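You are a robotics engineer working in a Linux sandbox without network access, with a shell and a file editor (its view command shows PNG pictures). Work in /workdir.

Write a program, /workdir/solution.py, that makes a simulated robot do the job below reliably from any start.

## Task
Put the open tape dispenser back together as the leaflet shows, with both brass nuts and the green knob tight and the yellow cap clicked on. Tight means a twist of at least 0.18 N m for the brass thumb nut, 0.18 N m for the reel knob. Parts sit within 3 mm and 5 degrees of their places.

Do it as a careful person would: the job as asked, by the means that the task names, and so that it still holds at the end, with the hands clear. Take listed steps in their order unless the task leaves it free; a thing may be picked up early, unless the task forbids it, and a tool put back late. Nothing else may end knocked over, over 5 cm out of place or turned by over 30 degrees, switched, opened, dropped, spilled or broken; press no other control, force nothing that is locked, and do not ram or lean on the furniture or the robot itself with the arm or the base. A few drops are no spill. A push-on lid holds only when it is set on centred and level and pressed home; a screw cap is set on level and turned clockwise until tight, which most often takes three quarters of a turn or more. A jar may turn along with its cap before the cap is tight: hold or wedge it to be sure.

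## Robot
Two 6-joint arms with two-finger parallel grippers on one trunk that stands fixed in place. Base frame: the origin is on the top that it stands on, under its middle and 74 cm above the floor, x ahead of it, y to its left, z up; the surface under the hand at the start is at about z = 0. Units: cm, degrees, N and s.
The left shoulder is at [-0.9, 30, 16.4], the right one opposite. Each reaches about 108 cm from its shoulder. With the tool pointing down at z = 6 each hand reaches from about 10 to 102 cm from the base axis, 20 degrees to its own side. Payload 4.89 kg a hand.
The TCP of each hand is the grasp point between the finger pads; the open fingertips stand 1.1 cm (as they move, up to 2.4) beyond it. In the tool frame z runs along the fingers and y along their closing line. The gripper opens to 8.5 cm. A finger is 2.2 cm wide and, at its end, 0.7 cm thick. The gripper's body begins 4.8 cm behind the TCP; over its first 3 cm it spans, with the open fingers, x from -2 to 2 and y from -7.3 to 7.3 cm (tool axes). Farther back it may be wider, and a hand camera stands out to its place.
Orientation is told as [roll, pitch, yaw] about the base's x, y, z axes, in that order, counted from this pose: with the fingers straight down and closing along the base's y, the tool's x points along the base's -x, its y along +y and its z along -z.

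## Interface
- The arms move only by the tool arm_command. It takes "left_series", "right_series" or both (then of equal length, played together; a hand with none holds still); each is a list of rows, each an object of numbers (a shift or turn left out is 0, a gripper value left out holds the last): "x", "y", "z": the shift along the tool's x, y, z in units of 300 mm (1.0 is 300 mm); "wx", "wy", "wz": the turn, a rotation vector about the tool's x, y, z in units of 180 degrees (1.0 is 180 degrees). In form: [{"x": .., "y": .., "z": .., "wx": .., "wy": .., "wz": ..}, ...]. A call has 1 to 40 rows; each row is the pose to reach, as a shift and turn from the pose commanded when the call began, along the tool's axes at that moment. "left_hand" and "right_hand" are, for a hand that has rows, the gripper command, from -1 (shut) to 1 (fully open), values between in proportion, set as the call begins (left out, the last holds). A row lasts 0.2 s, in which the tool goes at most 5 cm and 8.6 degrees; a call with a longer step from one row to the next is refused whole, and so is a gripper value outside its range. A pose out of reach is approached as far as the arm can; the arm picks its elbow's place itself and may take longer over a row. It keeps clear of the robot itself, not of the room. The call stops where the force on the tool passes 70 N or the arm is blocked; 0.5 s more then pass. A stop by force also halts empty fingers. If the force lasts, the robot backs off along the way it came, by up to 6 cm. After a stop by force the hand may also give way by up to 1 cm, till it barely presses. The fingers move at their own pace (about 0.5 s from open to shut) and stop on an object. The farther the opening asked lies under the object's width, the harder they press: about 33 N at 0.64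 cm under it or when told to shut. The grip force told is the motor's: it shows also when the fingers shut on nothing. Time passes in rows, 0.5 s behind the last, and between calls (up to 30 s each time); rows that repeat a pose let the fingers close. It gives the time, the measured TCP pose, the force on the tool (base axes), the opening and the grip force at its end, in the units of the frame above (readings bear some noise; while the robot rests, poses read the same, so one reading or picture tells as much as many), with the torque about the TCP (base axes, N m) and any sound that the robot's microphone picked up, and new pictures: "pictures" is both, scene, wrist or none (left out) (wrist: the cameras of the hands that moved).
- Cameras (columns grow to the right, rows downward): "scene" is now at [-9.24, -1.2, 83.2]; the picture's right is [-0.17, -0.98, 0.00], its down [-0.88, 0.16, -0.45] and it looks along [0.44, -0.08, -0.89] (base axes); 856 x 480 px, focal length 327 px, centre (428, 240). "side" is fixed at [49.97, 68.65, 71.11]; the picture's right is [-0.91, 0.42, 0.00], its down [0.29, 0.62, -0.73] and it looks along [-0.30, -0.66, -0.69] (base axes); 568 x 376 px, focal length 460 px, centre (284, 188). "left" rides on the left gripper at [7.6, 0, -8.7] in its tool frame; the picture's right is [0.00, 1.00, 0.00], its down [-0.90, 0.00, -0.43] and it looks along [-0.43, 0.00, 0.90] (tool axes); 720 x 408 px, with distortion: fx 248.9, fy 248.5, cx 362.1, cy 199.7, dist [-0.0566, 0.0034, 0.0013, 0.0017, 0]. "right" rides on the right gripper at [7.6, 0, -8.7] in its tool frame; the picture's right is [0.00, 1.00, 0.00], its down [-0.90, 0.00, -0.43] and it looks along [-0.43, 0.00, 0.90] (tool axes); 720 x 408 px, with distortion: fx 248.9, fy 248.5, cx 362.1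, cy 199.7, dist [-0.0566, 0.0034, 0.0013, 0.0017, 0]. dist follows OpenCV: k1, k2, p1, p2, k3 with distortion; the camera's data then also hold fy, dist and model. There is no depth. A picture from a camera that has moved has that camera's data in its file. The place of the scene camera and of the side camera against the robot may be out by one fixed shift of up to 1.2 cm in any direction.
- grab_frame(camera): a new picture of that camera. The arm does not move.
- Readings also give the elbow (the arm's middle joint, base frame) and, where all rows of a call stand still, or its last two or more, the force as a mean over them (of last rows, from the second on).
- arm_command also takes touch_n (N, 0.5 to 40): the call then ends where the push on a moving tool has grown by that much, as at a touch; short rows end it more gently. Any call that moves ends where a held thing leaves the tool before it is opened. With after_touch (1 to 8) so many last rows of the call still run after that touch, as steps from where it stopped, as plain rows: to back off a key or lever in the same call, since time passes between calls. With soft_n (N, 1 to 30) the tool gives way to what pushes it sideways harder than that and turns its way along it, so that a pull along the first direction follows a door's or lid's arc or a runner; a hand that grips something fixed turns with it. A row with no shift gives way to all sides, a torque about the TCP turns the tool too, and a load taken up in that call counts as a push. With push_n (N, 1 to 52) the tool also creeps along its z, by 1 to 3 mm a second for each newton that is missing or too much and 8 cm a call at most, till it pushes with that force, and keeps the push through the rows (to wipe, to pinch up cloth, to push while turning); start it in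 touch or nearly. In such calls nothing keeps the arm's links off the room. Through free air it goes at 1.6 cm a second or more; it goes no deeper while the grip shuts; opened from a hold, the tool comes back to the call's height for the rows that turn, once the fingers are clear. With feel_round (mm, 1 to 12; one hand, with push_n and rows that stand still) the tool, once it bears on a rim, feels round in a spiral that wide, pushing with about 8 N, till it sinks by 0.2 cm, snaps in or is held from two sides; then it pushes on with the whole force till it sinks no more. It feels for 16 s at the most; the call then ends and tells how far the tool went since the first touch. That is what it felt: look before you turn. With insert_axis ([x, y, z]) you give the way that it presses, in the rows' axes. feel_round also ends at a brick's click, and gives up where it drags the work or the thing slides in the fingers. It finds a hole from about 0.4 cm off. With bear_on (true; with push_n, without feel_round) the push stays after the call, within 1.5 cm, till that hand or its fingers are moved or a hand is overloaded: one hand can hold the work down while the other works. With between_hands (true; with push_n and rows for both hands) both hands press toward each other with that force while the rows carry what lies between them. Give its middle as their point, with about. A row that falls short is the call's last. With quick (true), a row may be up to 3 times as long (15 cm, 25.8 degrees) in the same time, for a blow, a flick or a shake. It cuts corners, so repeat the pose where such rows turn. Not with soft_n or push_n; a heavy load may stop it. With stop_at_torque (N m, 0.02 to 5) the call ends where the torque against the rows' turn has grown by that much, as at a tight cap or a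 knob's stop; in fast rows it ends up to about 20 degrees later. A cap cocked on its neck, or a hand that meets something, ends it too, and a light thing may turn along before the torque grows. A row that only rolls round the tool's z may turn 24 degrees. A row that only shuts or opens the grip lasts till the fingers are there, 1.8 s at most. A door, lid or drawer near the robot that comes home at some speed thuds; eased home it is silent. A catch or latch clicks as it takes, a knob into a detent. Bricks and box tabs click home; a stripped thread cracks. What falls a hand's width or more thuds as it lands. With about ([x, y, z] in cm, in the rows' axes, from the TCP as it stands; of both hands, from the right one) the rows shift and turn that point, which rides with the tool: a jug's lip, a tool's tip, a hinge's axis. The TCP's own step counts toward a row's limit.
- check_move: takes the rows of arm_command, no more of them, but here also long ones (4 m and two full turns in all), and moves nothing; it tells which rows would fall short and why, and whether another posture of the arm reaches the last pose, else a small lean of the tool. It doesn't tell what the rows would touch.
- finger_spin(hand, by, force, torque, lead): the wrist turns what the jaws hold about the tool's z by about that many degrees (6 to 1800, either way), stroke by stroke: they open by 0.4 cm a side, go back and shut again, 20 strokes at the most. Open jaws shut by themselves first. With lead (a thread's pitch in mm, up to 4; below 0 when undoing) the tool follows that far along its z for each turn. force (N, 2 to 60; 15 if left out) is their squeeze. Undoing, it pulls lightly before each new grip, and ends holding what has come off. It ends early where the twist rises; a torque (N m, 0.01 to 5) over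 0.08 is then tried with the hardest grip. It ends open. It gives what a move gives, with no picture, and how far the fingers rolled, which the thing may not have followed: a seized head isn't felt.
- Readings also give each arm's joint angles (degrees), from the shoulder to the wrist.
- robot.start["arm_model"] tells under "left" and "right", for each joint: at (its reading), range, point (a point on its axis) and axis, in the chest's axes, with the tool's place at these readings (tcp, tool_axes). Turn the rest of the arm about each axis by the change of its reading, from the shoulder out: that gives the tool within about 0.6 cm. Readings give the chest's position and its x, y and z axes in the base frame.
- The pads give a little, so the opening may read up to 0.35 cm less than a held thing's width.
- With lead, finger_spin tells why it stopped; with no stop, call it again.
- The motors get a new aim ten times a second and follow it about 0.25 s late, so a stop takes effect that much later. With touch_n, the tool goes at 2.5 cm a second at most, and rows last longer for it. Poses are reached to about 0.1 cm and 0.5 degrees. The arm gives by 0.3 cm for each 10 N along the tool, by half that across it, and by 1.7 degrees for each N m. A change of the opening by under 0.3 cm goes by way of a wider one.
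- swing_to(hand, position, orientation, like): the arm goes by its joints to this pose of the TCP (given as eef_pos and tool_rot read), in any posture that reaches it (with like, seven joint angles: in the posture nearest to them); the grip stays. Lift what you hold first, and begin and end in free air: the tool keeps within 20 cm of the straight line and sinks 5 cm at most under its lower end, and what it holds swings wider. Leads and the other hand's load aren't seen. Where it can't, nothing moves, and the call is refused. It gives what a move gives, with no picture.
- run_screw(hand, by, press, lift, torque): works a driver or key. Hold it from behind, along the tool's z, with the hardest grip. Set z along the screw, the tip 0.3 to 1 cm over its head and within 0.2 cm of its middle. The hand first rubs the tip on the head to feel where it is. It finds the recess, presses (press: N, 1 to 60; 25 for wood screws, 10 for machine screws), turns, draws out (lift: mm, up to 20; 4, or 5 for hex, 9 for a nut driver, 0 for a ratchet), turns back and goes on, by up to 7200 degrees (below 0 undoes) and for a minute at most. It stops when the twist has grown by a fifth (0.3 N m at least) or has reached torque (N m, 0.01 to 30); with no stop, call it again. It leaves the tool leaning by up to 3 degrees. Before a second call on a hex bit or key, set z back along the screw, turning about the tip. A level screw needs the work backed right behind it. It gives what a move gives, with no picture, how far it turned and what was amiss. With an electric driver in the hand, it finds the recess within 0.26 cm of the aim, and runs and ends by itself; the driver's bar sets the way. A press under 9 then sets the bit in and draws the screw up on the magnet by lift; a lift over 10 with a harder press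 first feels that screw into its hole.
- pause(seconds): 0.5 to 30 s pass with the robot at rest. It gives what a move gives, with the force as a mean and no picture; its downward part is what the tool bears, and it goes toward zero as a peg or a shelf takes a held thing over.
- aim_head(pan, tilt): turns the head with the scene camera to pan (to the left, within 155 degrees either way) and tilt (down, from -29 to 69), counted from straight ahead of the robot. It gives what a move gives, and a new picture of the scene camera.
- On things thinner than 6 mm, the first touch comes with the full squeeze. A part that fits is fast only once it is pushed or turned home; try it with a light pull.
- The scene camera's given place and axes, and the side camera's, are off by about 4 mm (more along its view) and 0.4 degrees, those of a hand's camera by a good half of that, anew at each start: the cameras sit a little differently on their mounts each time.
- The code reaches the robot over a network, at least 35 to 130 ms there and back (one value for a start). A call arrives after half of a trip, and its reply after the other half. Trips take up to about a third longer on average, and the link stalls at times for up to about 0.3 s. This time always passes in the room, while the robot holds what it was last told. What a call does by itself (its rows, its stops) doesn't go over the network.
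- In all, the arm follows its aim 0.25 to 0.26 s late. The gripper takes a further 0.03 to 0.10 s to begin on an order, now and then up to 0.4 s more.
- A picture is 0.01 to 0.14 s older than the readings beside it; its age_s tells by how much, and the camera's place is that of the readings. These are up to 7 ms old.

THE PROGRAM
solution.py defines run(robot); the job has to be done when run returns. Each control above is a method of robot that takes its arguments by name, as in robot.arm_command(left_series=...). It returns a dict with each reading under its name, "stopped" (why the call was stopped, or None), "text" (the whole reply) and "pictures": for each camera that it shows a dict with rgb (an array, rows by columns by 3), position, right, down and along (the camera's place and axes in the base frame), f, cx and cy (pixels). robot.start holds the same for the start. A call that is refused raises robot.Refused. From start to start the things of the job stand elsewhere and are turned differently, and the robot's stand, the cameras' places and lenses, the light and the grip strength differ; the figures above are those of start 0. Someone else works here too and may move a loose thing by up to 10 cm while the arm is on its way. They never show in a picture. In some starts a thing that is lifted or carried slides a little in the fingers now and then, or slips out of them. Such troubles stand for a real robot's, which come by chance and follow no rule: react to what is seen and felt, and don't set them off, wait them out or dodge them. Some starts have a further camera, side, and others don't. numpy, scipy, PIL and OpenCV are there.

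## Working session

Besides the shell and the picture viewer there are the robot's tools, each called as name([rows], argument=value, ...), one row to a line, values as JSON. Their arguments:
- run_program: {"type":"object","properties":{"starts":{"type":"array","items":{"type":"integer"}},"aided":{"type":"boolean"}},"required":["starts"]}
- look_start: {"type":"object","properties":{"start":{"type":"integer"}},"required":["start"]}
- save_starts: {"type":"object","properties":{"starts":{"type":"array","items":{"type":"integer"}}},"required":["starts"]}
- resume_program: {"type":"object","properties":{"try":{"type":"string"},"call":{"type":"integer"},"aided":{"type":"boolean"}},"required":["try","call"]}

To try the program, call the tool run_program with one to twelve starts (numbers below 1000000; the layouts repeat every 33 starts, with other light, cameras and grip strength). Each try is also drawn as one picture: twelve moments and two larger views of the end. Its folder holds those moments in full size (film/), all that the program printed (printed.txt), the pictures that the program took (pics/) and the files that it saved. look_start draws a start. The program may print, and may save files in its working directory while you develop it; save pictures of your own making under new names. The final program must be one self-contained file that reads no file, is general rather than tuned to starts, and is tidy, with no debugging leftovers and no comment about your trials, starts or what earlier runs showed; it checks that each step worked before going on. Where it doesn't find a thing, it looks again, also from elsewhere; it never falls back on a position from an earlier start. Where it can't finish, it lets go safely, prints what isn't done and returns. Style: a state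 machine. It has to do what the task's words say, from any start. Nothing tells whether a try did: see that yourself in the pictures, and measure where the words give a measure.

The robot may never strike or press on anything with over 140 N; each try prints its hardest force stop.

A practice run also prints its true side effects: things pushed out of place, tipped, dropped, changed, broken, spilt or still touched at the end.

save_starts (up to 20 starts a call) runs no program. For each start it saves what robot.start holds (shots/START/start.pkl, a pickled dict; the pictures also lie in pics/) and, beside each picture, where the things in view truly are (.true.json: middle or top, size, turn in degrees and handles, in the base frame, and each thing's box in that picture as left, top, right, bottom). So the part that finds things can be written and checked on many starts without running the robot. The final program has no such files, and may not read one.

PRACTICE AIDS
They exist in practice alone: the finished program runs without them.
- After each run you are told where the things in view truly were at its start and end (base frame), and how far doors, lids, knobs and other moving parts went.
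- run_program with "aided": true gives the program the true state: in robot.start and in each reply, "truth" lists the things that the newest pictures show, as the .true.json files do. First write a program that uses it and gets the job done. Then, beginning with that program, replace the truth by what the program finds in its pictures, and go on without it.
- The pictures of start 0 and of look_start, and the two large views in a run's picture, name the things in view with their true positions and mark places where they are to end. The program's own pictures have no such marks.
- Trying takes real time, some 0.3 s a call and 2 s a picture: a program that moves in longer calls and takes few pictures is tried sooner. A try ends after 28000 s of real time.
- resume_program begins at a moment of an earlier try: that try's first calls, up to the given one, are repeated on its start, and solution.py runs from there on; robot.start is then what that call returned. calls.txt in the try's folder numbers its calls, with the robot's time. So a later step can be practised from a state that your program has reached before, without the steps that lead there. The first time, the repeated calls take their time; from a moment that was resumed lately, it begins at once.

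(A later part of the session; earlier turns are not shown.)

```bash
cd /workdir && cat src/m_rig.py src/n_motion.py src/o_plan.py
```

```text
# ---------------------------------------------------------------- driving the arms

ROW_SHIFT, ROW_TURN, ROWS_PER_CALL = 4.7, 8.2 * DEG, 40


class Dropped(Exception):
    """A held part has left the fingers."""


class Arm:
    """What is known of one arm: its measured pose, the pose last commanded, and its camera's correction."""

    def __init__(self, hand, reply):
        self.hand, self.mount = hand, np.zeros(6)
        self.read(reply)
        self.resync()

    def read(self, reply):
        self.tcp = np.array(reply[self.hand + "_eef_pos"], float)
        self.axes = Rotation.from_euler("xyz", reply[self.hand + "_tool_rot"], degrees=True).as_matrix() @ POINTING_DOWN
        self.opening = reply[self.hand + "_gripper_width"]

    def resync(self):
        self.aim = (self.tcp.copy(), self.axes.copy())

    @property
    def stance(self):
        return stance_of(self.hand, *self.aim)

    def rows(self, poses):
        tcp, axes = self.aim
        return [dict(zip(("x", "y", "z", "wx", "wy", "wz"),
                         map(float, [*(p - tcp) @ axes / 30, *Rotation.from_matrix(axes.T @ r).as_rotvec() / np.pi])))
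                for p, r in poses]


def straight(start, end, shift=ROW_SHIFT, turn_step=ROW_TURN):
    """Rows along a straight line from one pose to another."""
    rotvec = Rotation.from_matrix(end[1] @ start[1].T).as_rotvec()
    count = int(np.ceil(max(np.linalg.norm(end[0] - start[0]) / shift, np.linalg.norm(rotvec) / turn_step, 1e-6)))
    return [(start[0] + (end[0] - start[0]) * k, turn(rotvec * k) @ start[1]) for k in np.arange(1, count + 1) / count]


def sweep(start, end, hand):
    """Stances, a row apart, that swing the arm round its own foot from one stance to another."""
    shares = np.linspace(0, 1, 13)
    poses = [pose_of(hand, start + (end - start) * k) for k in shares]
    effort = np.cumsum([0] + [max(np.linalg.norm(b[0] - a[0]) / ROW_SHIFT, angle_between(a[1], b[1]) / ROW_TURN, 1e-6)
                              for a, b in zip(poses, poses[1:])])
    marks = np.linspace(0, effort[-1], int(np.ceil(effort[-1])) + 1)[1:]
    return [start + (end - start) * k for k in np.interp(marks, effort, shares)]


class Rig:
    """The robot's controls, with the bookkeeping of poses."""

    def __init__(self, robot):
        self.robot = robot
        self.arms = {hand: Arm(hand, robot.start) for hand in HANDS}
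        self.cap_clicked = False

    def call(self, control, **arguments):
        reply = getattr(self.robot, control)(**arguments)
        for arm in self.arms.values():
            arm.read(reply)
        for sound in re.findall(r"\b(snap|pop)\b", reply["text"]):
            self.cap_clicked = sound == "snap"
        if "left the tool" in reply["text"]:
            for arm in self.arms.values():
                arm.resync()
            raise Dropped
        return reply

    def follow(self, paths, openings=None, **options):
        """Plays rows of poses for one hand or both; the reply's "complete" tells whether all were reached."""
        length = max(map(len, paths.values()))
        paths = {hand: path + path[-1:] * (length - len(path)) for hand, path in paths.items()}
        grips = {hand + "_hand": float(np.clip(2 * opening / FULL_OPENING - 1, -1, 1))
                 for hand, opening in (openings or {}).items() if opening is not None}
        for first in range(0, length, ROWS_PER_CALL):
            chunk = {hand: path[first:first + ROWS_PER_CALL] for hand, path in paths.items()}
            series = {hand + "_series": self.arms[hand].rows(path) for hand, path in chunk.items()}
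            reply = self.call("arm_command", **series, **grips, **options)
            reply["complete"] = not reply["stopped"] and "out of reach" not in reply["text"]
            for hand, path in chunk.items():
                arm = self.arms[hand]
                arm.aim = path[-1]
                if not reply["complete"] or "push_n" in options or np.linalg.norm(arm.tcp - arm.aim[0]) > 0.6:
                    arm.resync()
            if not reply["complete"]:
                break
        return reply

    def balls(self, hand):
        return arm_balls(hand, self.arms[hand].stance)

    def look(self, hand):
        picture = self.robot.grab_frame(camera=hand)["pictures"][hand]
        in_the_way = np.vstack([HEAD_POLE + [0, 0, 0, 1.5], *self.balls(hand)[:2], *self.balls(other(hand))])
        return View(hand, picture, self.arms[hand].mount, self.arms[hand].opening, in_the_way)


# ---------------------------------------------------------------- finding a way

SURE_GAP = 2.8
TALLEST_THING, TALLEST_LOOSE_PART = 11.4, 5.5
PARKING = [np.array([azimuth * DEG, 44.0, 42.0, np.pi / 2, 0, 0]) for azimuth in (50, 90, 125, 160)]
PARKED_BALLS = {hand: [np.vstack(arm_balls(hand, stance)) for stance in PARKING[2:]] for hand in HANDS}


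class NoWay(Exception):
    """An arm cannot get where it is asked to."""


def robot_gap(hand, stance, other_stance=None):
    """How far an arm stays from itself, the head's pole and the other arm (parked, if no stance is given)."""
    if not in_range(stance):
        return -9.0
    upper, fore, lower = arm_balls(hand, stance)
    moving = np.vstack([upper[5:], fore, lower])
    parked = PARKED_BALLS[other(hand)] if other_stance is None else [np.vstack(arm_balls(other(hand), other_stance))]
    return min(max(gap(moving, balls) for balls in parked), gap(moving, HEAD_POLE),
               gap(lower[3:], np.vstack([upper, fore[:8]])), gap(lower[:3], upper))


def covering_balls(part, tcp, axes):
    """Balls, in tool axes, that cover a held part."""
    points = (part.world(part.shape.points[::4]) - tcp) @ axes
    return np.column_stack([points, np.full(len(points), 0.3)])


class Mover:
    """Moves the arms through free air: over all loose things, and clear of the robot and the fixtures."""

    def __init__(self, rig, solids):
        self.rig, self.solids = rig, solids
        self.load = {hand: np.zeros((0, 4)) for hand in HANDS}

    def balls(self, hand, stance, opening):
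        """Balls that cover the forearm, the hand and its load."""
        tcp, axes = pose_of(hand, stance)
        tips = [[0, side * (opening / 2 + 0.4), z, radius] for side in (1, -1) for z, radius in ((1.2, 1.3), (-2, 2.4))]
        carried = np.vstack([tips, self.load[hand]])
        return np.vstack([*arm_balls(hand, stance)[1:], np.column_stack([tcp + carried[:, :3] @ axes.T, carried[:, 3]])])

    def air_gap(self, hand, stance, opening, level=TALLEST_THING):
        """How far an arm and its load stay from the solids and above a level."""
        balls = self.balls(hand, stance, opening)
        return (np.minimum(room_distance(balls[:, :3], self.solids), balls[:, 2] - level) - balls[:, 3]).min()

    def route(self, hand, goal, opening, other_stance):
        """Stances that lead to the goal, first up, then across and then down; None if there are none."""
        start = self.rig.arms[hand].stance
        robot_need = min(SURE_GAP, robot_gap(hand, start, other_stance), robot_gap(hand, goal, other_stance)) - 0.3
        lowest = [(self.balls(hand, stance, opening) @ [0, 0, 1, -1]).min() for stance in (start, goal)]
        for air_need, height, reach, upright in itertools.product((1.3, 0.3), (1.4, 6, 12, 19), (0, 42, 54), (False, True)):
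            first, last = (stance + [0, 0, max(TALLEST_THING + height - z, 0), 0, 0, 0] for stance, z in zip((start, goal), lowest))
            between = [np.array([stance[0], reach or stance[1], stance[2], *((np.pi / 2, 0) if upright else stance[3:5]), stance[5]])
                       for stance in (first, last)]
            corners = [start, first, *between, last, goal]
            legs = [sweep(a, b, hand) if np.abs(a - b).max() > 1e-6 else [] for a, b in zip(corners, corners[1:])]
            if (all(self.air_gap(hand, stance, opening) > air_need for stance in sum(legs[1:4], []))
                    and all(robot_gap(hand, stance, other_stance) > robot_need for stance in sum(legs, []))):
                return sum(legs, []) or [goal]
        return None

    def play(self, hand, stances, opening=None, settle=0):
        poses = [pose_of(hand, stance) for stance in stances]
        reply = self.rig.follow({hand: poses + poses[-1:] * settle}, {hand: opening})
        if not reply["complete"]:
            raise NoWay(reply["stopped"] or "out of reach")

    def travel(self, hand, pose, opening=None, onward=(), settle=2):
        """Takes a hand to a pose, first parking the other arm if it is in the way of that or the onward poses."""
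        goals, idle = [stance_of(hand, *each) for each in (pose, *onward)], self.rig.arms[other(hand)]
        width = max(self.rig.arms[hand].opening, opening or 0)
        places = [idle.stance] + PARKING
        gaps = [min(SURE_GAP, *(robot_gap(hand, goal, place) for goal in goals)) for place in places]
        for choice in np.argsort(-np.round(gaps, 1), kind="stable"):
            way = gaps[choice] > 0 and self.route(hand, goals[0], width, places[choice])
            if way and choice > 0:
                retreat = self.route(idle.hand, places[choice], idle.opening, self.rig.arms[hand].stance)
                if not retreat:
                    continue
                self.play(idle.hand, retreat)
            if way:
                return self.play(hand, way, opening, settle)
        raise NoWay("no free way")

    def line(self, hand, pose, opening=None, settle=0, shift=ROW_SHIFT, **options):
        """Moves a hand along a straight line, without any check."""
        poses = straight(self.rig.arms[hand].aim, pose, shift)
        return self.rig.follow({hand: poses + poses[-1:] * settle}, {hand: opening}, **options)

    def draw_in(self):
        """Brings both hands up and back toward their own shoulders, away from whatever stands ahead."""
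        paths = {}
        for hand, arm in self.rig.arms.items():
            goal = arm.stance
            goal[1:3] = min(goal[1], 44), max(goal[2], 42)
            paths[hand] = [pose_of(hand, stance) for stance in sweep(arm.stance, goal, hand)]
        self.rig.follow(paths)

    def peek(self, hand, poses, opening=None):
        """A view from the first of these poses that the hand can reach, or None."""
        for pose in poses:
            stance = stance_of(hand, *pose)
            if robot_gap(hand, stance) > SURE_GAP and self.air_gap(hand, stance, opening or 0, TALLEST_LOOSE_PART) > 1:
                with contextlib.suppress(NoWay):
                    self.travel(hand, pose, opening)
                    return self.rig.look(hand)
        return None


def eye_poses(target, distance, yaw, tilt):
    """Tool poses from which the camera has the target above the fingers: the one asked for, then ever less like it."""
    changes = itertools.product((0, 7, 14), (0, 20, -20, 40, -40, 70, -70), (0, 25, -25))
    for farther, swing, lean in sorted(changes, key=lambda change: np.abs(change) @ [1 / 4, 1 / 40, 1 / 13]):
        axes = tool_axes(yaw + swing * DEG, tilt + lean * DEG)
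        yield target - axes @ (CAMERA_PLACE + (distance + farther) * unit(np.array([-0.24, 0, 1]))), axes


def in_sight(point, pose, bodies):
    """Whether the hand's camera, with the tool at this pose, sees a point past these bodies."""
    eye = pose[0] + pose[1] @ CAMERA_PLACE
    return not any(body.hides(point[None], eye)[0] for body in bodies)


# ---------------------------------------------------------------- choosing grips

YAWS = np.arange(0, 360, 15) * DEG
TILTS = np.array([0, 12, -12, 24, -24, 32, -32, 39, -40, -46, -52]) * DEG
SKEWS = np.array([0, 15, -15, 30, -30]) * DEG
PLAYS = (1.4, 0.8, 0.5)
FINGER_HALF_WIDTH = 1.1
ROLL_WALL = 4.55
LEAST_GAP = 2.5
MOST_ROOM, MOST_HOLD, SIGHT = 4.0, 4.5, 1.5
SPOTS = np.array([(x, y, 0.4) for x in range(16, 48, 2) for y in range(-50, 51, 2) if np.hypot(x - 6, abs(y) - 42) > 30])


@functools.lru_cache(maxsize=None)
def hand_clouds(opening):
    """Points, in tool axes, on the faces of the fingers' ends, and on those of the rest of the hand."""
    clouds = [], []
    for low, high in gripper_boxes(opening):
        is_end = high[2] > fingertip(opening) - 2
        counts = ((high - low) / (0.45 if is_end else 1.3)).astype(int) + 2
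        grid = np.stack(np.meshgrid(*map(np.linspace, low, high, counts)), -1)
        clouds[not is_end].append(grid[((grid == low) | (grid == high)).any(-1) & (grid[..., 2] > -14)])
    return np.vstack(clouds[0]), np.vstack(clouds[1])


def room(hand, pose, opening, bodies):
    """How much room a hand has at a pose, up to MOST_ROOM; minus infinity where it does not fit."""
    ends, rest = (pose[0] + cloud @ pose[1].T for cloud in hand_clouds(round(opening, 1)))
    least = room_distance(ends + 0.45 * UP, bodies, 1).min()
    if least < 0.15 or room_distance(ends, bodies, 0).min() < -0.1:
        return -np.inf
    arm = np.vstack(arm_balls(hand, stance_of(hand, *pose))[1:])[:-len(HAND_BALLS)]
    least = min(least, room_distance(rest, bodies, 2).min() / 1.5, rest[:, 2].min() / 1.5,
                (np.minimum(room_distance(arm[:, :3], bodies), arm[:, 2]) - arm[:, 3]).min() / 2)
    return 5 * min(least, 0.6) + min(least, 1.0) if least > 0.15 else -np.inf


def best_of(options, rate, most):
    """Of (worth, option) pairs, the best sum of worth and merit, with its outcome.

    `rate` gives an option's merit, which never exceeds `most`, and its outcome.
    """
    best = (-np.inf, None)
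    for worth, option in sorted(options, key=lambda pair: -pair[0]):
        if worth + most <= best[0]:
            break
        merit, outcome = rate(option)
        if worth + merit > best[0]:
            best = (worth + merit, outcome)
    return best


class Grip:
    """How a hand holds a part: the tool's pose in the part's frame, and the opening that frees it."""

    def __init__(self, hand, part, pose, opening):
        self.hand, self.kind, self.opening = hand, part.kind, opening
        self.tcp, self.axes = part.local(pose[0]), part.axes.T @ pose[1]

    def pose(self, part):
        """Where the tool is when the part is there."""
        return part.world(self.tcp), part.axes @ self.axes

    def part(self, tcp, axes):
        """Where the part is when the tool is there."""
        return Part(self.kind, tcp + axes @ self.axes.T @ (self.kind.middle - self.tcp), axes @ self.axes.T)

    def hover(self, part):
        """The pose over the grip from which the hand measures the part's place."""
        tcp, axes = self.pose(part)
        return np.array([*tcp[:2], max(part.centre[2] + part.kind.height / 2 + 4.6, 7.9)]), axes

    def resting_tilts(self):
        """The tool's tilt for setting the part down as near upright as can be, and the part's tilt afterwards."""
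        kind = self.kind
        up = self.axes[2] if kind.one_way else -self.axes[2] * np.sign(self.axes[2, 2])
        slant = np.arctan2(-up[0], -up[2])
        if not kind.rolls:
            return slant, 0.0
        rights_itself = max(0.8 * (np.arctan2(kind.shape.posts[0, 2], kind.height / 2) - 25 * DEG), 0)
        ways = [(max(abs(slant) - rights_itself, min(abs(slant), 25 * DEG)), 0.0), (abs(slant) - np.pi / 2, np.pi / 2),
                (abs(slant) - np.pi, np.pi)]
        return next((np.sign(slant) * tilt, rest) for tilt, rest in ways if -53 * DEG < np.sign(slant) * tilt < 41 * DEG)


class Planner:
    """Chooses how to take a part, and how to hold it over its shaft or set it down."""

    def __init__(self, scene):
        self.scene = scene
        self.failures = []      # hands and poses that did not work out, each with the angle within which others won't

    def ease(self, hand, pose):
        """How easily an arm takes a pose; minus infinity if it cannot."""
        stance = stance_of(hand, *pose)
        if not in_range(stance) or any(hand == that and np.linalg.norm(pose[0] - tcp) < 3 and angle_between(pose[1], axes) < angle
                                       for that, (tcp, axes), angle in self.failures):
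            return -np.inf
        clear = min(robot_gap(hand, stance + [0, 0, rise, 0, 0, 0]) for rise in (0, 7, 14))
        return min(clear, 4) - 4 - 0.3 * abs(stance[5]) - 0.02 * stance[1] if clear > LEAST_GAP else -np.inf

    def grip_yaws(self, part, skews=(0.0,)):
        """The tool's yaws at which the pads lie flat on a part, or turn it by these angles as they shut."""
        if part.tipped or part.kind is BAR:
            return np.add.outer([0, np.pi], skews if part.tipped else 0).ravel() + np.arctan2(*part.lengthwise[1::-1])
        return YAWS + np.arctan2(*self.scene.case.axes[1::-1, 0])

    def grips(self, hand, part, axes, offsets=(0.0,), rises=(0.0,)):
        """The grips with these tool axes, each with how well it holds, up to MOST_HOLD."""
        kind = part.kind
        low, high = kind.band or (0, kind.height)
        line = part.world(np.linspace(low, high, 21)[:, None] * UP) + (kind is ROLL) * ROLL_WALL * axes[:, 1]
        lowest = max(float(self.scene.floor(part.centre)) + 0.15, part.origin[2] + kind.hold if part.upright else
                     max(line[:, 2].mean() - 1.0, part.centre[2] - kind.rise(part.tilt) + 0.15))
        skew = abs(part.lengthwise @ axes[:, 1])
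        width = kind.height if kind is BAR and abs(part.axes[2, 0]) > 0.9 else kind.width
        for offset, rise in itertools.product(offsets, rises):
            middle = line[line[:, 2] >= min(lowest, line[:, 2].max())].mean(0) + offset * axes[:, 0]
            tip = middle + axes[:, 2] * (lowest + rise + FINGER_HALF_WIDTH * abs(axes[2, 0]) - middle[2]) / axes[2, 2]
            across, _, along = ((line - tip) @ axes).T
            contact = (high - low) * np.mean((np.abs(across) < FINGER_HALF_WIDTH) & (along < 0))
            tip = tip + (kind is BAR) * 6 * offset * part.lengthwise     # the bar can be held anywhere along it
            for play in PLAYS if contact > 0.3 else ():
                yield (2 * min(contact, 1.2) + 1.5 * play - 1.5 * offset ** 2 - 0.3 * rise - 4 * skew,
                       Grip(hand, part, (tip - fingertip(width) * axes[:, 2], axes), width + play + 3.2 * skew))

    def best_grip(self, part, hands, yaws, tilts, offsets=(0.0,), rises=(0.0,)):
        """The merit and the best of these grips that leaves room and sight, and lets the part be set down well."""
        bodies, options = self.scene.bodies(part.centre, 16, part), []
        for hand, yaw, tilt in itertools.product(hands, yaws, tilts):
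            axes = tool_axes(yaw, tilt)
            grip = Grip(hand, part, (part.centre - 2 * axes[:, 2], axes), 0)
            end_tilt, rest = grip.resting_tilts()
            sight = in_sight(part.centre + part.kind.rise(part.tilt) * UP, grip.hover(part), [self.scene.case])
            options.append((self.ease(hand, grip.pose(part)) + SIGHT * sight - 4 * rest - abs(tilt) - abs(end_tilt), (hand, axes)))

        def rate(grip):
            pose = grip.pose(part)
            merit = room(grip.hand, pose, grip.opening, bodies)
            return (merit if merit > -np.inf and self.ease(grip.hand, pose) > -np.inf else -np.inf), grip
        return best_of(options, lambda option: best_of(self.grips(option[0], part, option[1], offsets, rises), rate, MOST_ROOM),
                       MOST_HOLD + MOST_ROOM)

    def straight_grip(self, part, step):
        """The best grip from straight above with which an upright part can go on its shaft, or None."""
        options = [self.best_grip(part, [hand], self.grip_yaws(part), [0.0]) for hand in HANDS if part.upright]
        return best_of(options, lambda grip: (self.seating(grip, step)[0], grip), MOST_ROOM)[1]

    def any_grip(self, part):
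        """The best grip, at any tilt, with which a part can be brought to a free spot, standing if possible; or None."""
        return self.best_grip(part, HANDS, self.grip_yaws(part, SKEWS), TILTS, (0, 0.4, -0.4, 0.75, -0.75), (0, 0.3, 0.9))[1]

    def seating(self, grip, step):
        """The merit and the turn against the case with which a held part best goes on its shaft."""
        bodies, options = [self.scene.case, *self.scene.fixtures[1:]], []
        for yaw in (0, np.pi) if step.kind is BAR else YAWS - np.arctan2(grip.axes[1, 0], grip.axes[0, 0]):
            pose = grip.pose(self.scene.seated(step, yaw))
            room_to_spin = -abs(stance_of(grip.hand, *pose)[5] - 30 * DEG) if step.pitch_mm else 0
            options.append((self.ease(grip.hand, pose) + room_to_spin, (pose, yaw)))
        return best_of(options, lambda option: (room(grip.hand, option[0], grip.opening, bodies), option[1]), MOST_ROOM)

    def resting_place(self, grip, part):
        """The tool's pose for setting a held part down on a free spot of the bench, or None."""
        kind, tilt, options = grip.kind, grip.resting_tilts()[0], []
        bodies = self.scene.bodies(part.centre, np.inf, part)
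        worths = np.minimum(room_distance(SPOTS, bodies) - kind.radius, 7) - np.linalg.norm(SPOTS - part.centre, axis=1) / 15
        for index, yaw in itertools.product(np.argsort(-worths)[:40:5], YAWS[::2]):
            axes = tool_axes(yaw, tilt)
            held = grip.part(np.zeros(3), axes)
            tcp = Part.resting(kind, SPOTS[index], 0, 0, held.tilt * kind.rolls).centre - held.centre
            tcp[2] = max(tcp[2], 0.1 - (hand_clouds(kind.width)[0] @ axes[2]).min())
            options.append((worths[index] + self.ease(grip.hand, (tcp, axes)), (tcp, axes)))
        return best_of(options, lambda pose: (room(grip.hand, pose, grip.opening, bodies), pose), MOST_ROOM)[1]
```

```bash
cd /workdir && cat src/p_job.py
```

```text
# ---------------------------------------------------------------- the job

SURVEY = [(28, 14, 28, -93, -11), (34, 17, 32, -42, -22), (47, 25, 33, 15, -12), (38, 58, 27, 88, -16), (38, 38, 27, 150, -14)]
ROUND_THE_CASE = [(-165, -15), (-75, 20), (15, -15), (95, 10)]
ROUND_A_PART = [(-120, -25), (-30, 10), (60, -25), (150, 10)]
UNSEEN = Body(Shape(blocks=[([63, -150, 0], [90, 150, 150]), ([54, -35, 0], [63, 40, 26])]), np.zeros(3))
SHUT, NEARLY_SHUT = 0.0, 0.6
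TWISTS = (0.28, 0.24, 0.2)      # each is tight; the greatest that the fingers can give is used
MOST_VISITS = {"SURVEY": 10, "INSPECT": 20, "APPROACH": 30, "GRASP": 20, "SET_DOWN": 16, "ALIGN": 12, "TIGHTEN": 6, "PRESS": 4}


class State(Enum):
    SURVEY = auto()     # find the case, the fixtures and the loose parts
    CHOOSE = auto()     # pick the part for the next step
    INSPECT = auto()    # look at a doubtful part from several sides
    APPROACH = auto()   # go over the part and measure its place
    GRASP = auto()
    TOPPLE = auto()     # lay a bar flat that stands on its edge
    SET_DOWN = auto()   # put the held part on a free spot, to take it anew
    ALIGN = auto()      # carry it over its shaft
    INSERT = auto()
    TIGHTEN = auto()
    PRESS = auto()
    CHECK = auto()      # see that it sits on its shaft
    FINISH = auto()
    END = auto()


class Job:
    """The state machine. Each state is the method of its name, and returns the next state."""

    def __init__(self, robot):
        self.rig = Rig(robot)
        self.mover = Mover(self.rig, [UNSEEN])
        self.scene = Scene()
        self.planner = Planner(self.scene)
        self.steps = list(STEPS)
        self.visits = Counter()
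        self.part = self.grip = None
        self.holding = self.straight = self.inspected = self.placed = self.tight = False
        self.yaw = 0.0

    def run(self):
        state = State.SURVEY
        while state is not State.END:
            self.visits[state.name] += 1
            if self.visits[state.name] > MOST_VISITS.get(state.name, np.inf):
                print(f"Giving up: {state.name.lower()} was tried too often.")
                state = State.FINISH
            self.note(state)  #DEV
            try:
                state = getattr(self, state.name.lower())()
            except Dropped:
                print(f"The {self.grip.kind.name} left the fingers.")
                self.let_go()
                state = State.CHECK if self.over_shaft() else State.SURVEY
            except (NoWay, self.rig.robot.Refused) as reason:
                print(f"No way in {state.name.lower()}: {reason}")
                if state is State.FINISH:
                    break
                state = State.SET_DOWN if self.holding else State.CHOOSE if self.scene.case else State.SURVEY
        print("Not done: " + "; ".join(map(str, self.steps)) if self.steps else "The dispenser is put together.")

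    # ------------------------------------------------------------ small moves and measures

    @property
    def step(self):
        return self.steps[0]

    @property
    def hand(self):
        return self.grip.hand

    @property
    def arm(self):
        return self.rig.arms[self.hand]

    def held(self):
        return self.grip.part(self.arm.tcp, self.arm.axes)

    def over_shaft(self):
        return np.linalg.norm((self.arm.tcp - self.scene.seated(self.step).centre)[:2]) < 6

    def shift(self, by, opening=None, **options):
        return self.mover.line(self.hand, (self.arm.aim[0] + by, self.arm.aim[1]), opening, **options)

    def set_fingers(self, opening):
        return self.shift(0 * UP, opening, settle=3)

    def reach(self, tcp, **options):
        """Takes the TCP to a place nearby, making up for what the arm falls short."""
        reply = self.shift(tcp - self.arm.tcp, settle=1, **options)
        for _ in range(2):
            miss = tcp - self.arm.tcp
            if not reply["complete"] or (np.hypot(*miss[:2]) < 0.06 and abs(miss[2]) < 0.12):
                break
            reply = self.shift(miss, settle=1, **options)
        return reply["complete"]

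    def travel_over(self, pose, goal, opening=None):
        """Takes the hand to a pose over its goal; a goal to which there is no way is not tried again."""
        try:
            self.mover.travel(self.hand, pose, opening, [goal])
        except NoWay:
            self.planner.failures.append((self.hand, goal, 40 * DEG))
            raise

    def take_up(self):
        self.holding, self.placed = True, False
        self.mover.load[self.hand] = covering_balls(self.held(), self.arm.tcp, self.arm.axes)

    def let_go(self):
        """Opens the fingers and lifts them clear."""
        self.holding = False
        self.mover.load[self.hand] = np.zeros((0, 4))
        self.set_fingers(self.grip.opening)
        self.shift(max(TALLEST_THING + 4.5 - self.arm.tcp[2], 0) * UP, settle=2)

    def look_around(self, hand, target, sides, past=(), distance=19):
        """Views of a target past these bodies, from these sides (yaw and tilt in degrees, as for the left hand)."""
        views = []
        for yaw, tilt in sides:
            poses = eye_poses(target, distance, yaw * DEG * MIRROR[hand][1], tilt * DEG)
            views.append(self.mover.peek(hand, (pose for pose in poses if in_sight(target, pose, past)), NEARLY_SHUT))
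        return [view for view in views if view]

    def refit_case(self, views, others=()):
        """Corrects the case's place by close views; false if the case is not about there."""
        case = self.scene.case
        before = case.origin, case.axes
        snap(case, views, level_shifts(0.6, 0.1), others)
        adjust([case], views, others=others)
        self.note("case", case.origin - before[0], angle_between(case.axes, before[1]) / DEG, likeness(case, views, others))  #DEV
        if likeness(case, views, others) > 0.33:
            return True
        case.origin, case.axes = before
        return False

    def refit_grip(self, view, slack):
        """Corrects the grip by where a view shows the part between the fingers; slack is in tool axes."""
        arm, part = self.arm, self.held()
        fingers = Body(Shape(blocks=gripper_boxes(arm.opening)[:-3]), arm.tcp, arm.axes)
        to_part = np.abs(part.axes.T @ arm.axes)
        part.slack = np.concatenate([to_part @ slack[:3], to_part @ slack[3:]])
        views = [view.unmasked()]
        adjust([part], views, (5, 3, 2, 1.5, 1.5), [fingers])
        self.note("grip", (part.centre - self.held().centre) @ arm.axes, part.tilt / DEG, likeness(part, views, [fingers]))  #DEV
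        self.grip = Grip(self.hand, part, (arm.tcp, arm.axes), self.grip.opening)

    def spin(self, by, torque, axes):
        """Turns a nut or knob on, brings the open fingers back round it, and returns what the robot reported."""
        step, arm = self.step, self.arm
        reply = self.rig.call("finger_spin", hand=self.hand, by=by, force=15, torque=torque, lead=step.pitch_mm)
        arm.resync()
        height = self.grip.pose(self.scene.seated(step, 0, step.seat + 0.2))[0][2]
        back = stance_of(self.hand, np.array([*arm.tcp[:2], height]), axes)
        self.mover.play(self.hand, sweep(arm.stance, back, self.hand), self.grip.opening, settle=1)
        return reply["text"]

    def comes_off(self):
        """Grips a nut or knob and pulls lightly; true if it comes up its shaft."""
        self.shift(-0.2 * UP)
        self.set_fingers(SHUT)
        return self.arm.opening > self.grip.kind.width - 0.4 and self.shift(UP, touch_n=3, shift=0.1)["complete"]

    # ------------------------------------------------------------ the states

    def survey(self):
        scene, views = self.scene, []
        first = scene.case is None
        if first:
            self.rig.call("aim_head", pan=0, tilt=60)
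            self.mover.draw_in()
        wander = (self.visits["SURVEY"] - 1) * 2.4
        for hand, (x, y, z, yaw, tilt) in itertools.product(HANDS, SURVEY):
            place = np.array([x, y, z]) + min(wander, 5) * heading(wander + x)
            yaw += min(10 * wander, 30) * np.sin(wander)
            poses = [(each * MIRROR[hand], tool_axes(yaw * DEG * MIRROR[hand][1], tilt * DEG)) for each in (place, np.array([x, y, z]))]
            views.append(self.mover.peek(hand, poses, NEARLY_SHUT))
        views = [view for view in views if view]
        case = find_case(CASE if first else scene.case.shape, views)
        fixtures = find_fixtures(views, case)
        self.mover.solids = [case, *fixtures]
        if first:
            for hand in HANDS[::-1]:
                close = self.look_around(hand, case.origin + 7 * UP, ROUND_THE_CASE)
                self.rig.arms[hand].mount[:] = 0
                adjust([case], close, (12, 8, 5, 3, 2, 1.5, 1.5), calibrate=[hand] if close else [])
            for fixture in fixtures[:2]:
                adjust([fixture], views, others=[case])
        self.note("survey case", case.origin, likeness(case, views))  #DEV
        if likeness(case, views) < 0.35:
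            return State.SURVEY
        scene.case, scene.fixtures = case, fixtures
        scene.find_parts([step.kind for step in self.steps], views)
        return State.CHOOSE

    def choose(self):
        if not self.steps:
            return State.FINISH
        parts = [part for part in self.scene.parts if part.kind is self.step.kind]
        if self.placed or not parts:
            return State.CHECK if self.visits["GRASP"] else State.SURVEY
        self.part = max(parts, key=lambda part: part.score - part.tipped)
        self.inspected = False
        return State.INSPECT if self.part.tipped or self.part.score < 0.42 or self.visits["GRASP"] else State.APPROACH

    def inspect(self):
        part, views = self.part, []
        for hand in sorted(HANDS, key=lambda hand: np.linalg.norm(part.centre - [30, 25, 0] * MIRROR[hand])):
            if len(views) < 3:
                views += self.look_around(hand, part.centre + 0.5 * UP, ROUND_A_PART, [self.scene.case])
        seen = self.scene.recognise(part.kind, part.centre[:2], part.yaw, views, thorough=True)
        self.note("inspect", len(views), seen.centre, seen.tilt / DEG, seen.score)  #DEV
        if seen.score < 0.3:
            return State.CHECK if self.visits["INSERT"] else State.SURVEY
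        if part.kind is KNOB and seen.lengthwise @ part.lengthwise < 0:
            seen = seen.reversed()      # its ends look alike
        self.scene.replace(part, seen)
        self.part, self.inspected = seen, True
        return State.APPROACH

    def approach(self):
        part, case = self.part, self.scene.case
        straight_grip = self.planner.straight_grip(part, self.step)
        grip = straight_grip or self.planner.any_grip(part)
        if grip is None:
            print(f"No room to grip the {part.kind.name}.")
            self.planner.failures.clear()
            return State.SURVEY if self.inspected else State.INSPECT
        self.grip, self.straight = grip, straight_grip is not None
        hover, bodies = grip.hover(part), self.scene.bodies(part.centre, 16, part)
        wide = grip.opening + 1.6
        self.travel_over(hover, grip.pose(part), wide if room(grip.hand, hover, wide, bodies) > 0 else grip.opening)
        view = self.rig.look(grip.hand)
        if self.inspected and not in_sight(part.centre, hover, [case]):
            return State.GRASP
        seen = self.scene.measure(part, view)
        self.note("approach", self.straight, seen.centre, seen.centre - part.centre, seen.score)  #DEV
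        if seen.score < (0.2 if self.inspected else 0.4):
            return State.SURVEY if self.inspected else State.INSPECT
        if part.kind in (NUT, CAP) and not (part.tipped or self.inspected):
            if self.scene.likeliest([seen, self.scene.measure(part.reversed(), view)], [view]) is not seen:
                return State.INSPECT
        self.scene.replace(part, seen)
        self.part = seen
        return State.GRASP if room(grip.hand, grip.pose(seen), grip.opening, bodies) > 0 else State.APPROACH

    def grasp(self):
        part, arm = self.part, self.arm
        tcp, axes = self.grip.pose(part)
        above = max(part.centre[2] + part.kind.height / 2 + 0.6 - (tcp[2] - 2.4), 1.0)
        self.shift(tcp + above * UP - arm.tcp, self.grip.opening, settle=1)
        if self.reach(tcp, touch_n=5) or abs(arm.tcp[2] - tcp[2]) < 0.2:
            self.set_fingers(SHUT)
            if part.kind is BAR and abs(arm.opening - BAR.height) < 0.3:
                return State.TOPPLE
            if -0.4 - 0.7 * (part.kind is SPOOL and part.tipped) < arm.opening - part.kind.width < 0.3:
                closing = arm.axes[:, 1]
                squared = turn(unit(np.cross(closing, part.lengthwise)) * np.arcsin(closing @ part.lengthwise))
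                held = Part(part.kind, part.centre + closing * ((arm.tcp - tcp) @ closing), squared @ part.axes)
                self.grip = Grip(self.hand, held, (arm.tcp, arm.axes), self.grip.opening)
                self.refit_grip(self.rig.look(self.hand), np.array([0.1, 0, 0, 0, 0, 0]))
                self.take_up()
                if self.step.pitch_mm and np.linalg.norm((part.centre - self.scene.seated(self.step).centre)[:2]) < 0.5:
                    return State.TIGHTEN
                return State.ALIGN if self.straight else State.SET_DOWN
        self.planner.failures.append((self.hand, (tcp, axes), 14 * DEG))
        self.let_go()
        return State.INSPECT

    def topple(self):
        part, arm = self.part, self.arm
        floor, bodies = float(self.scene.floor(part.centre)), self.scene.bodies(part.centre, 16, part)
        side = max((arm.axes[:, 1], -arm.axes[:, 1]), key=lambda side: room_distance(part.centre[None] + 2.5 * side, bodies)[0])
        self.set_fingers(1.5)
        self.shift((floor + BAR.width - 0.5 - (arm.tcp + fingertip(1.5) * arm.axes[:, 2])[2]) * UP)
        self.shift(2.5 * side, touch_n=5)
        self.part = Part.resting(BAR, part.centre + 1.6 * side, floor, part.yaw)
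        self.scene.replace(part, self.part)
        self.let_go()
        return State.INSPECT

    def set_down(self):
        pose = self.planner.resting_place(self.grip, self.part)
        if pose is None:
            self.planner.failures.clear()
            raise NoWay("no free spot")
        tcp, axes = pose
        self.travel_over((tcp + 1.5 * UP, axes), pose)
        self.shift(tcp - 0.5 * UP - self.arm.tcp, touch_n=3, shift=0.25)
        held, rest = self.held(), self.grip.resting_tilts()[1]
        self.let_go()
        ahead = held.axes[:, 2 if rest == np.pi / 2 else 0]
        part = Part.resting(held.kind, held.centre, 0, np.arctan2(ahead[1], ahead[0]), rest)
        self.scene.replace(self.part, part)
        self.part, self.inspected = part, False
        return State.INSPECT if part.tipped or self.visits["INSERT"] else State.APPROACH

    def align(self):
        step = self.step
        merit, self.yaw = self.planner.seating(self.grip, step)
        if merit == -np.inf:
            return State.SET_DOWN
        over, seated = (self.grip.pose(self.scene.seated(step, self.yaw, foot)) for foot in (max(step.shaft.tip + 2, 12.6), step.seat))
        self.travel_over(over, seated)
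        if self.arm.opening < step.kind.width - 0.5:
            raise Dropped
        view = self.rig.look(self.hand)
        self.refit_grip(view, np.array([0.02, 0, 0.3, 0, 0.0, 0]))
        if not self.refit_case([view], [self.held()]):
            views = self.look_around(other(self.hand), self.scene.case.origin + 5 * UP, ROUND_THE_CASE, distance=30)
            moved = find_case(self.scene.case.shape, views)
            self.scene.case.origin, self.scene.case.axes = moved.origin, moved.axes
            return State.ALIGN
        return State.INSERT

    def foot(self):
        """The height of the held part's foot."""
        return self.held().centre[2] - self.step.kind.height / 2

    def insert(self):
        step, tip = self.step, self.step.shaft.tip
        target = self.scene.seated(step, self.yaw, tip + 0.35)
        if step.kind is BAR:
            self.mover.line(self.hand, (self.arm.aim[0], self.grip.pose(target)[1]), settle=1)
        self.reach(self.arm.tcp + target.centre - self.held().centre, touch_n=5)
        self.note("engage", self.scene.case.local(self.held().centre) - [step.shaft.x, step.shaft.y, 0])  #DEV
        goal = step.seat + step.thread
        self.shift((goal - 0.3 - self.foot()) * UP, touch_n=4 if step.kind is CAP else 6, settle=1)
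        if self.foot() > goal + step.taper + 0.25:
            self.rig.follow({self.hand: [self.arm.aim] * 2}, push_n=10, feel_round=4)
        self.note("inserted", self.foot(), goal)  #DEV
        if self.foot() > goal + step.taper + 0.3:
            self.shift(max(tip + 1 - self.foot(), 0) * UP)
            return State.ALIGN if self.visits["INSERT"] % 2 else State.SET_DOWN
        self.placed = True
        if step.pitch_mm:
            return State.TIGHTEN
        self.let_go()
        return State.CHECK

    def tighten(self):
        arm = self.arm
        self.holding, axes = False, arm.aim[1]
        for _ in range(4):
            if "stopped:" in self.spin(1080, TWISTS[-1], axes):
                break
        self.tight = any("rose to the torque" in self.spin(90, torque, axes) for torque in TWISTS)
        if not self.tight and self.comes_off():
            print(f"The {self.step.kind.name} does not take the thread; it is turned over.")
            self.grip = Grip(self.hand, self.held().reversed(), (arm.tcp, arm.axes), self.grip.opening)
            self.take_up()
            return State.SET_DOWN
        self.let_go()
        return State.CHECK

    def press(self):
        axes = self.grip.pose(self.scene.seated(self.step, self.yaw))[1]
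        top = self.scene.seated(self.step).origin + (CAP.height + fingertip(SHUT)) * UP
        self.mover.travel(self.hand, (top + 2.5 * UP, axes), SHUT, [(top, axes)])
        self.reach(top + 1.2 * UP)
        self.shift(-1.7 * UP, touch_n=15, shift=0.2)
        self.rig.cap_clicked |= self.arm.tcp[2] < top[2] + 0.1
        self.let_go()
        return State.CHECK

    def check(self):
        step, scene = self.step, self.scene
        seat = scene.seated(step)
        views = [self.rig.look(self.hand)] if self.over_shaft() else []
        for more in ([], ROUND_THE_CASE):
            views += self.look_around(self.hand, seat.centre, more)
            if views:
                self.refit_case(views, [seat])
                part = scene.on_shaft(step, views)
                self.note("check", len(views), part.origin[2], step.seat, part.score)  #DEV
                seated = part.score > 0.35 and part.origin[2] < step.seat + 0.25
                if seated:
                    break
        self.placed = bool(views) and part.score > 0.35
        if not self.placed:
            return State.SURVEY
        scene.replace(self.part, *[part] * (not seated))
        self.part = part
        if step.kind is CAP and not self.rig.cap_clicked:
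            return State.PRESS
        if not seated or (step.pitch_mm and not self.tight):
            return State.APPROACH
        scene.add_to_case(self.steps.pop(0))
        self.visits.clear()
        self.planner.failures.clear()
        self.placed = self.tight = False
        return State.CHOOSE

    def finish(self):
        if self.holding:
            with contextlib.suppress(NoWay, Dropped):
                self.set_down()
        if self.holding:
            with contextlib.suppress(Dropped):
                self.shift(-self.arm.tcp[2] * UP, touch_n=3)
            self.let_go()
        self.mover.draw_in()
        return State.END


def run(robot):
    Job(robot).run()
```

```bash
cd /workdir && cat dev/final.sh dev/build.sh dev/rec.py dev/u.py dev/u1.py dev/q1.py dev/r8.py; ls dev; ls; ls tries 2>/dev/null | tail -30
```

```text
#!/bin/bash
cd /workdir; cat src/[a-z]_*.py | grep -v "#DEV" > solution.py; python3 -m py_compile solution.py && wc -l solution.py; python dev/names.py | grep -v "unused local"; grep -n "note(\|DEV\|open(\|pickle\|truth" solution.py
#!/bin/bash
# usage: build.sh [extra files]
cd /workdir; cat src/[a-z]_*.py "$@" > solution.py; python3 -m py_compile solution.py && wc -l solution.py
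# ---- development recorder
import pickle, time, json
np.set_printoptions(suppress=True,precision=2,linewidth=200)
_log=open('log.txt','w',buffering=1); _print=print
def print(*a,**k):
    _print(*a,**k,file=_log)
    if not str(a[0]).startswith((' ','view','#')): _print(*a,**k)
_look=Rig.look; _n=[0]; T0=time.time(); _J=[None]
def _note(self,*a):
    _J[0]=self
    a=[round(float(x),2) if isinstance(x,(float,np.floating)) else x for x in a]
    if isinstance(a[0],State):
        print('##',_c[0],round(getattr(self.rig,'t',0)),a[0].name,self.steps and self.step)
        try:
            sc=self.scene; K=lambda p:p and ([s.kind for s in STEPS].index(p.kind),p.centre,p.axes,p.score)
            pickle.dump(dict(state=a[0].name,left=len(self.steps),mounts={h:x.mount for h,x in self.rig.arms.items()},case=sc.case and (sc.case.origin,sc.case.axes),fx=sc and [(b.origin,b.axes,b.shape.blocks) for b in sc.fixtures],parts=sc and [K(p) for p in sc.parts],part=K(self.part),grip=self.grip and (self.grip.hand,self.grip.tcp,self.grip.axes,self.grip.opening),holding=self.holding,straight=self.straight,yaw=self.yaw,view=_n[0]),open('s%04d.pkl'%_c[0],'wb'))
        except Exception as e: print('# nostate',e)
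    else: print('#',*a)
Job.note=_note
def look(self,hand):
    box={}
    g=self.robot.grab_frame
    class P:
        def grab_frame(s,camera):
            box['r']=g(camera=camera); return box['r']
    rob=self.robot; self.robot=P()
    try: v=_look(self,hand)
    finally: self.robot=rob
    _c[0]+=1
    r=box['r']; p=dict(r['pictures'][hand]); p['rgb']=cv2.imencode('.png',p['rgb'])[1]
    pickle.dump(dict(hand=hand,pic=p,truth=r.get('truth'),mount=self.arms[hand].mount.copy(),arms={h:(a.tcp,a.axes,a.opening,a.aim) for h,a in self.arms.items()},t=getattr(self,'t',0)),open('v%03d.pkl'%_n[0],'wb'))
    J=_J[0]; tr=''
    if J and J.part is not None and J.steps and r.get('truth'):
        c=J.held().centre if J.holding else J.part.centre; w=J.part.kind.name.split()[-1 if J.part.kind not in (PINCH,FEED) else 0]
        T=sorted([t for t in r['truth'] if w in t['name'].split()],key=lambda t:np.linalg.norm(t['centre']-c))
        if T: tr='true %s tilt %s off(tool) %s'%(T[0]['centre'],T[0]['tilt'],(T[0]['centre']-c)@self.arms[hand].axes)
    print('view',_n[0],hand,tr); v.n=_n[0]; _n[0]+=1
    return v
Rig.look=look
_call=Rig.call; _c=[0]
def call(self,control,**a):
    rob=self.robot; box={}
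    class P:
        def __getattr__(s,n):
            def f(**k):
                box['r']=getattr(rob,n)(**k); return box['r']
            return f
    self.robot=P()
    try: return _call(self,control,**a)
    finally:
        self.robot=rob; _c[0]+=1
        if 'r' in box:
            r=box['r']; self.t=r['time']
            hs=[h for h in HANDS if h+'_series' in a] or [a.get('hand','left')]
            opt={k:(round(v,2) if isinstance(v,float) else v) for k,v in a.items() if not k.endswith('_series')}
            extra=[l for l in r['text'].split('\n') if not l.startswith(('time','left_','right_','chest','head','truth')) and 'allow a turn' not in l]
            for h in hs:
                A=self.arms[h]
                print('  %.1f %s%s n%d %s -> %s %s F%s T%s w%.2f g%.0f %s'%(r["time"],"" if control=="arm_command" else control+" ",h[0],len(a.get(h+'_series',[])),opt,A.tcp,r[h+'_tool_rot'],np.array(r[h+'_force']),np.array(r[h+'_ft_torque']),A.opening,r[h+'_grip_force'],extra or ''))
Rig.call=call
# views of unaided runs without the recorder
import sys,json,glob; sys.path.insert(0,'/workdir/dev')
from r8 import *
import lib
TOCAM=np.array([[0,1,0],[-0.903,0,-0.43],[-0.43,0,0.903]])
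def files(run): return [f for f in sorted(glob.glob('/workdir/runs/%s/pics/*.json'%run)) if '/000_' not in f and f.endswith(('left.json','right.json'))]
def uview(f,M,w=0.6):
    p=json.load(open(f)); p['rgb']=cv2.imread(f[:-4]+'png')[...,::-1].copy(); h=f.split('_')[-1][:-5]
    ax=Rotation.from_matrix(np.stack([p['right'],p['down'],p['along']],1)@TOCAM).as_matrix(); tcp=p['position']-ax@CAMERA_PLACE
    v=View(h,p,M[h],w,np.vstack([HEAD_POLE+[0,0,0,1.5],*arm_balls(h,stance_of(h,tcp,ax))[:2]])); v.tcp,v.ax,v.n=tcp,ax,f.split('/')[-1][:3]; return v
def uscene(run,done=0):
    F=files(run); M={h:np.zeros(6) for h in HANDS}; V=[uview(f,M) for f in F[:18]]; S=Scene(); S.case=find_case(CASE,V[:10]); S.fixtures=find_fixtures(V[:10],S.case)
    for h in HANDS: adjust([S.case],[v for v in V[10:] if v.hand==h],(12,8,5,3,2,1.5,1.5),calibrate=[h])
    for st in STEPS[:done]: S.add_to_case(st)
    return S,F,M
def listing(F,a,b):
    for i in range(a,min(b,len(F))):
        p=json.load(open(F[i])); ax=np.stack([p['right'],p['down'],p['along']],1)@TOCAM; print(i,F[i].split('/')[-1][:5],(p['position']-ax@CAMERA_PLACE).round(0).astype(int).tolist(),end='; ')
    print()
import sys; sys.path.insert(0,'/workdir/dev')
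from u import *
ims=[]
S,F,M=uscene('032_start115',11); V=[uview(F[i],M) for i in (80,81,82,83,89,91,94,96)]
adjust([S.case],V[:4])
res=[]
for r in (1.8,1.9,2.0,2.1,2.2):
    sh=turned([(r, 0, 0.95), (4.58, 0.95, 1.24), (3.75, 1.24, 2.14), (3.53, 2.14, 2.43), (1.29, 2.43, 4.6)],[(4.6, 1.29), (4.6, 0.43), (2.43, 3.53), (1.24, 4.58),(0,r),(0,.43),(.95,4.58)])
    import dataclasses; K=dataclasses.replace(HUB,shape=sh)
    G=[Part.resting(K,np.array([39,-10.3]),0,y*DEG,135*DEG) for y in range(0,360,15)]
    q=S.likeliest(S.fitted(G,V,level_shifts(1.2,.3),(5,4,2.5,1.5,1.5)),V); print(r,tell(q),exactness(q,V,[S.case]).round(2),likeness(q,V,[S.case]).round(2)); res.append(q)
q=max(res,key=lambda q:exactness(q,V,[S.case]))
lib.sheet([lib.overlay(v,[q],q.centre,140,140,1.8,[S.case]) for v in (V[0],V[2],V[3],V[4],V[5])],5,'a.png')
import sys; sys.path[:0]=['/workdir/dev','/workdir']
import lib,truthlib,time,json,glob
lib.load(globals(),'o')
KINDS={lib.short(s.kind):s.kind for s in STEPS}
def truth_scene(s):
    T=truthlib.things(s); U=[]
    for t in T:
        if not any(u['name']==t['name'] and np.linalg.norm(np.subtract(u['centre'],t['centre']))<.5 for u in U): U.append(t)
    c=[t for t in U if 'case' in t['name']][0]; bar=[t for t in U if 'bar' in t['name']][0]; lf=[t for t in U if 'leaflet' in t['name']]
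    case=Body(CASE,[*c['centre'][:2],0],turn(c['yaw']*DEG*UP)); A=turn(bar['yaw']*DEG*UP)
    fx=[Body(TRAY,np.array([*bar['centre'][:2],0])-6.8*A[:,0],A),Body(LEAFLET,[45 if s==19 else 53,lf[0]['centre'][1] if lf else 0,0])]
    S=Scene(); S.case,S.fixtures=case,fx
    for t in U:
        k=lib.kind_of(t['name'])
        if k in KINDS and abs(t['centre'][1])<64:
            yaw=t['yaw']*DEG
            if t['tilt']>5: yaw+=LY
            S.parts.append(Part(KINDS[k],np.array(t['centre'],float),turn(yaw*UP)@turn([0,t['tilt']*DEG*(t['tilt']>5),0])))
    return S,lf
LY=0
if __name__=='__main__':
  for s in map(int,sys.argv[1:]):
    S=truth_scene(s)[0] if s<33 else lib.scene(globals(),'023_start%d'%s)[0]; P=Planner(S); out=[]; t0=time.time()
    for st in STEPS:
        c=[p for p in S.parts if p.kind is st.kind]
        if not c: out.append('NOTRUTH '+lib.short(st.kind)); S.add_to_case(st); continue
        p=c[0]; g=P.straight_grip(p,st)
        if g is None:
            g=P.any_grip(p)
            if g is None: out.append(('FAIL',lib.short(p.kind),p.centre))
            else:
                pose=g.pose(p); r=P.resting_place(g,p)
                out.append((lib.short(p.kind),p.centre.round(),round(p.tilt/DEG),g.hand[0],'t',round(np.arcsin(-pose[1][2,0])/DEG),round(g.resting_tilts()[0]/DEG),round(g.resting_tilts()[1]/DEG),"g%.1f"%robot_gap(g.hand,stance_of(g.hand,*pose)),None if r is None else r[0].round()))
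        elif 0 and g.opening<p.kind.width+1: out.append(('narrow',lib.short(p.kind)))
        S.parts.remove(p); S.add_to_case(st)
    print(s,round(time.time()-t0),str(out).replace('array','').replace("'",''),flush=True)
import sys,time; sys.path.insert(0,'/workdir/dev')
from r3 import *
def scene_at(run,s):
    d=pickle.load(open('/workdir/runs/%s/s%04d.pkl'%(run,s),'rb')); S=Scene(); S.case=Body(CASE,*d['case'],FLAT_SLACK)
    S.fixtures=[Body(sh or Shape(blocks=b),o,a) for sh,(o,a,b) in zip((TRAY,LEAFLET,None),d['fx'])]
    for st in STEPS[:len(STEPS)-d['left']]: S.add_to_case(st)
    S.parts=[Part(STEPS[k].kind,c,a) for k,c,a,sc in d['parts']]
    return S,d
def views(run,idx): return [getview(globals(),'/workdir/runs/%s/v%03d.pkl'%(run,i)) for i in idx]
def tell(p): return '%s %s tilt %.0f yaw %.0f score %.2f'%(p.kind.name,p.centre.round(1),p.tilt/DEG,p.yaw/DEG,p.score)
if __name__=='__main__':
    run='029_start18'
    for s,idx in ((247,range(80,84)),(262,range(85,89))):
        S,d=scene_at(run,s); p=Part(BAR,*d['part'][1:3]); t=time.time(); q=S.recognise(BAR,p.centre[:2],p.yaw,views(run,idx),True); print(tell(q),round(time.time()-t))
        S.parts=[x for x in S.parts if x.kind is not BAR]; g=Planner(S).any_grip(q); print(g and (g.hand,g.pose(q)[0],g.pose(q)[1][:,2],g.opening))
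    for sv in surveys(run)[2:5]:
        S,d=scene_at(run,int(sv[-1][1:])); t=time.time(); S.find_parts([s.kind for s in STEPS[-d['left']:]],views(run,sv[:-1])); print([tell(p) for p in S.parts if p.kind is BAR],len(S.parts),d['left'],round(time.time()-t))
T10.py
base.py
build.sh
c1.py
c2.py
c3.py
c4.py
c5.py
c6.py
c7.py
c8.py
cover.py
fake.py
final.sh
g1.py
g10.py
g2.py
g3.py
g4.py
g5.py
g6.py
g7.py
g8.py
g9.py
k1.py
k2.py
k3.py
lib.py
mont.py
moved.py
moves.py
n1.py
n2.py
n3.py
n4.py
n5.py
n6.py
n7.py
n8.py
n9.py
names.py
p1.py
p2.py
p3.py
p4.py
p5.py
p6.py
p7.py
p8.py
q1.py
r1.py
r2.py
r3.py
r4.py
r5.py
r6.py
r7.py
r8.py
rec.py
show.sh
slides.py
src_026
src_029
src_032
sum.py
t1.py
t10.py
t11.py
t12.py
t13.py
t14.py
t15.py
t16.py
t2.py
t3.py
t4.py
t5.py
t6.py
t7.py
t8.py
t9.py
tight.py
u.py
u1.py
util.py
v.py
x.py
__pycache__
dev
log.txt
pics
runs
shots
solution.py
src
start0
truthlib.py
```

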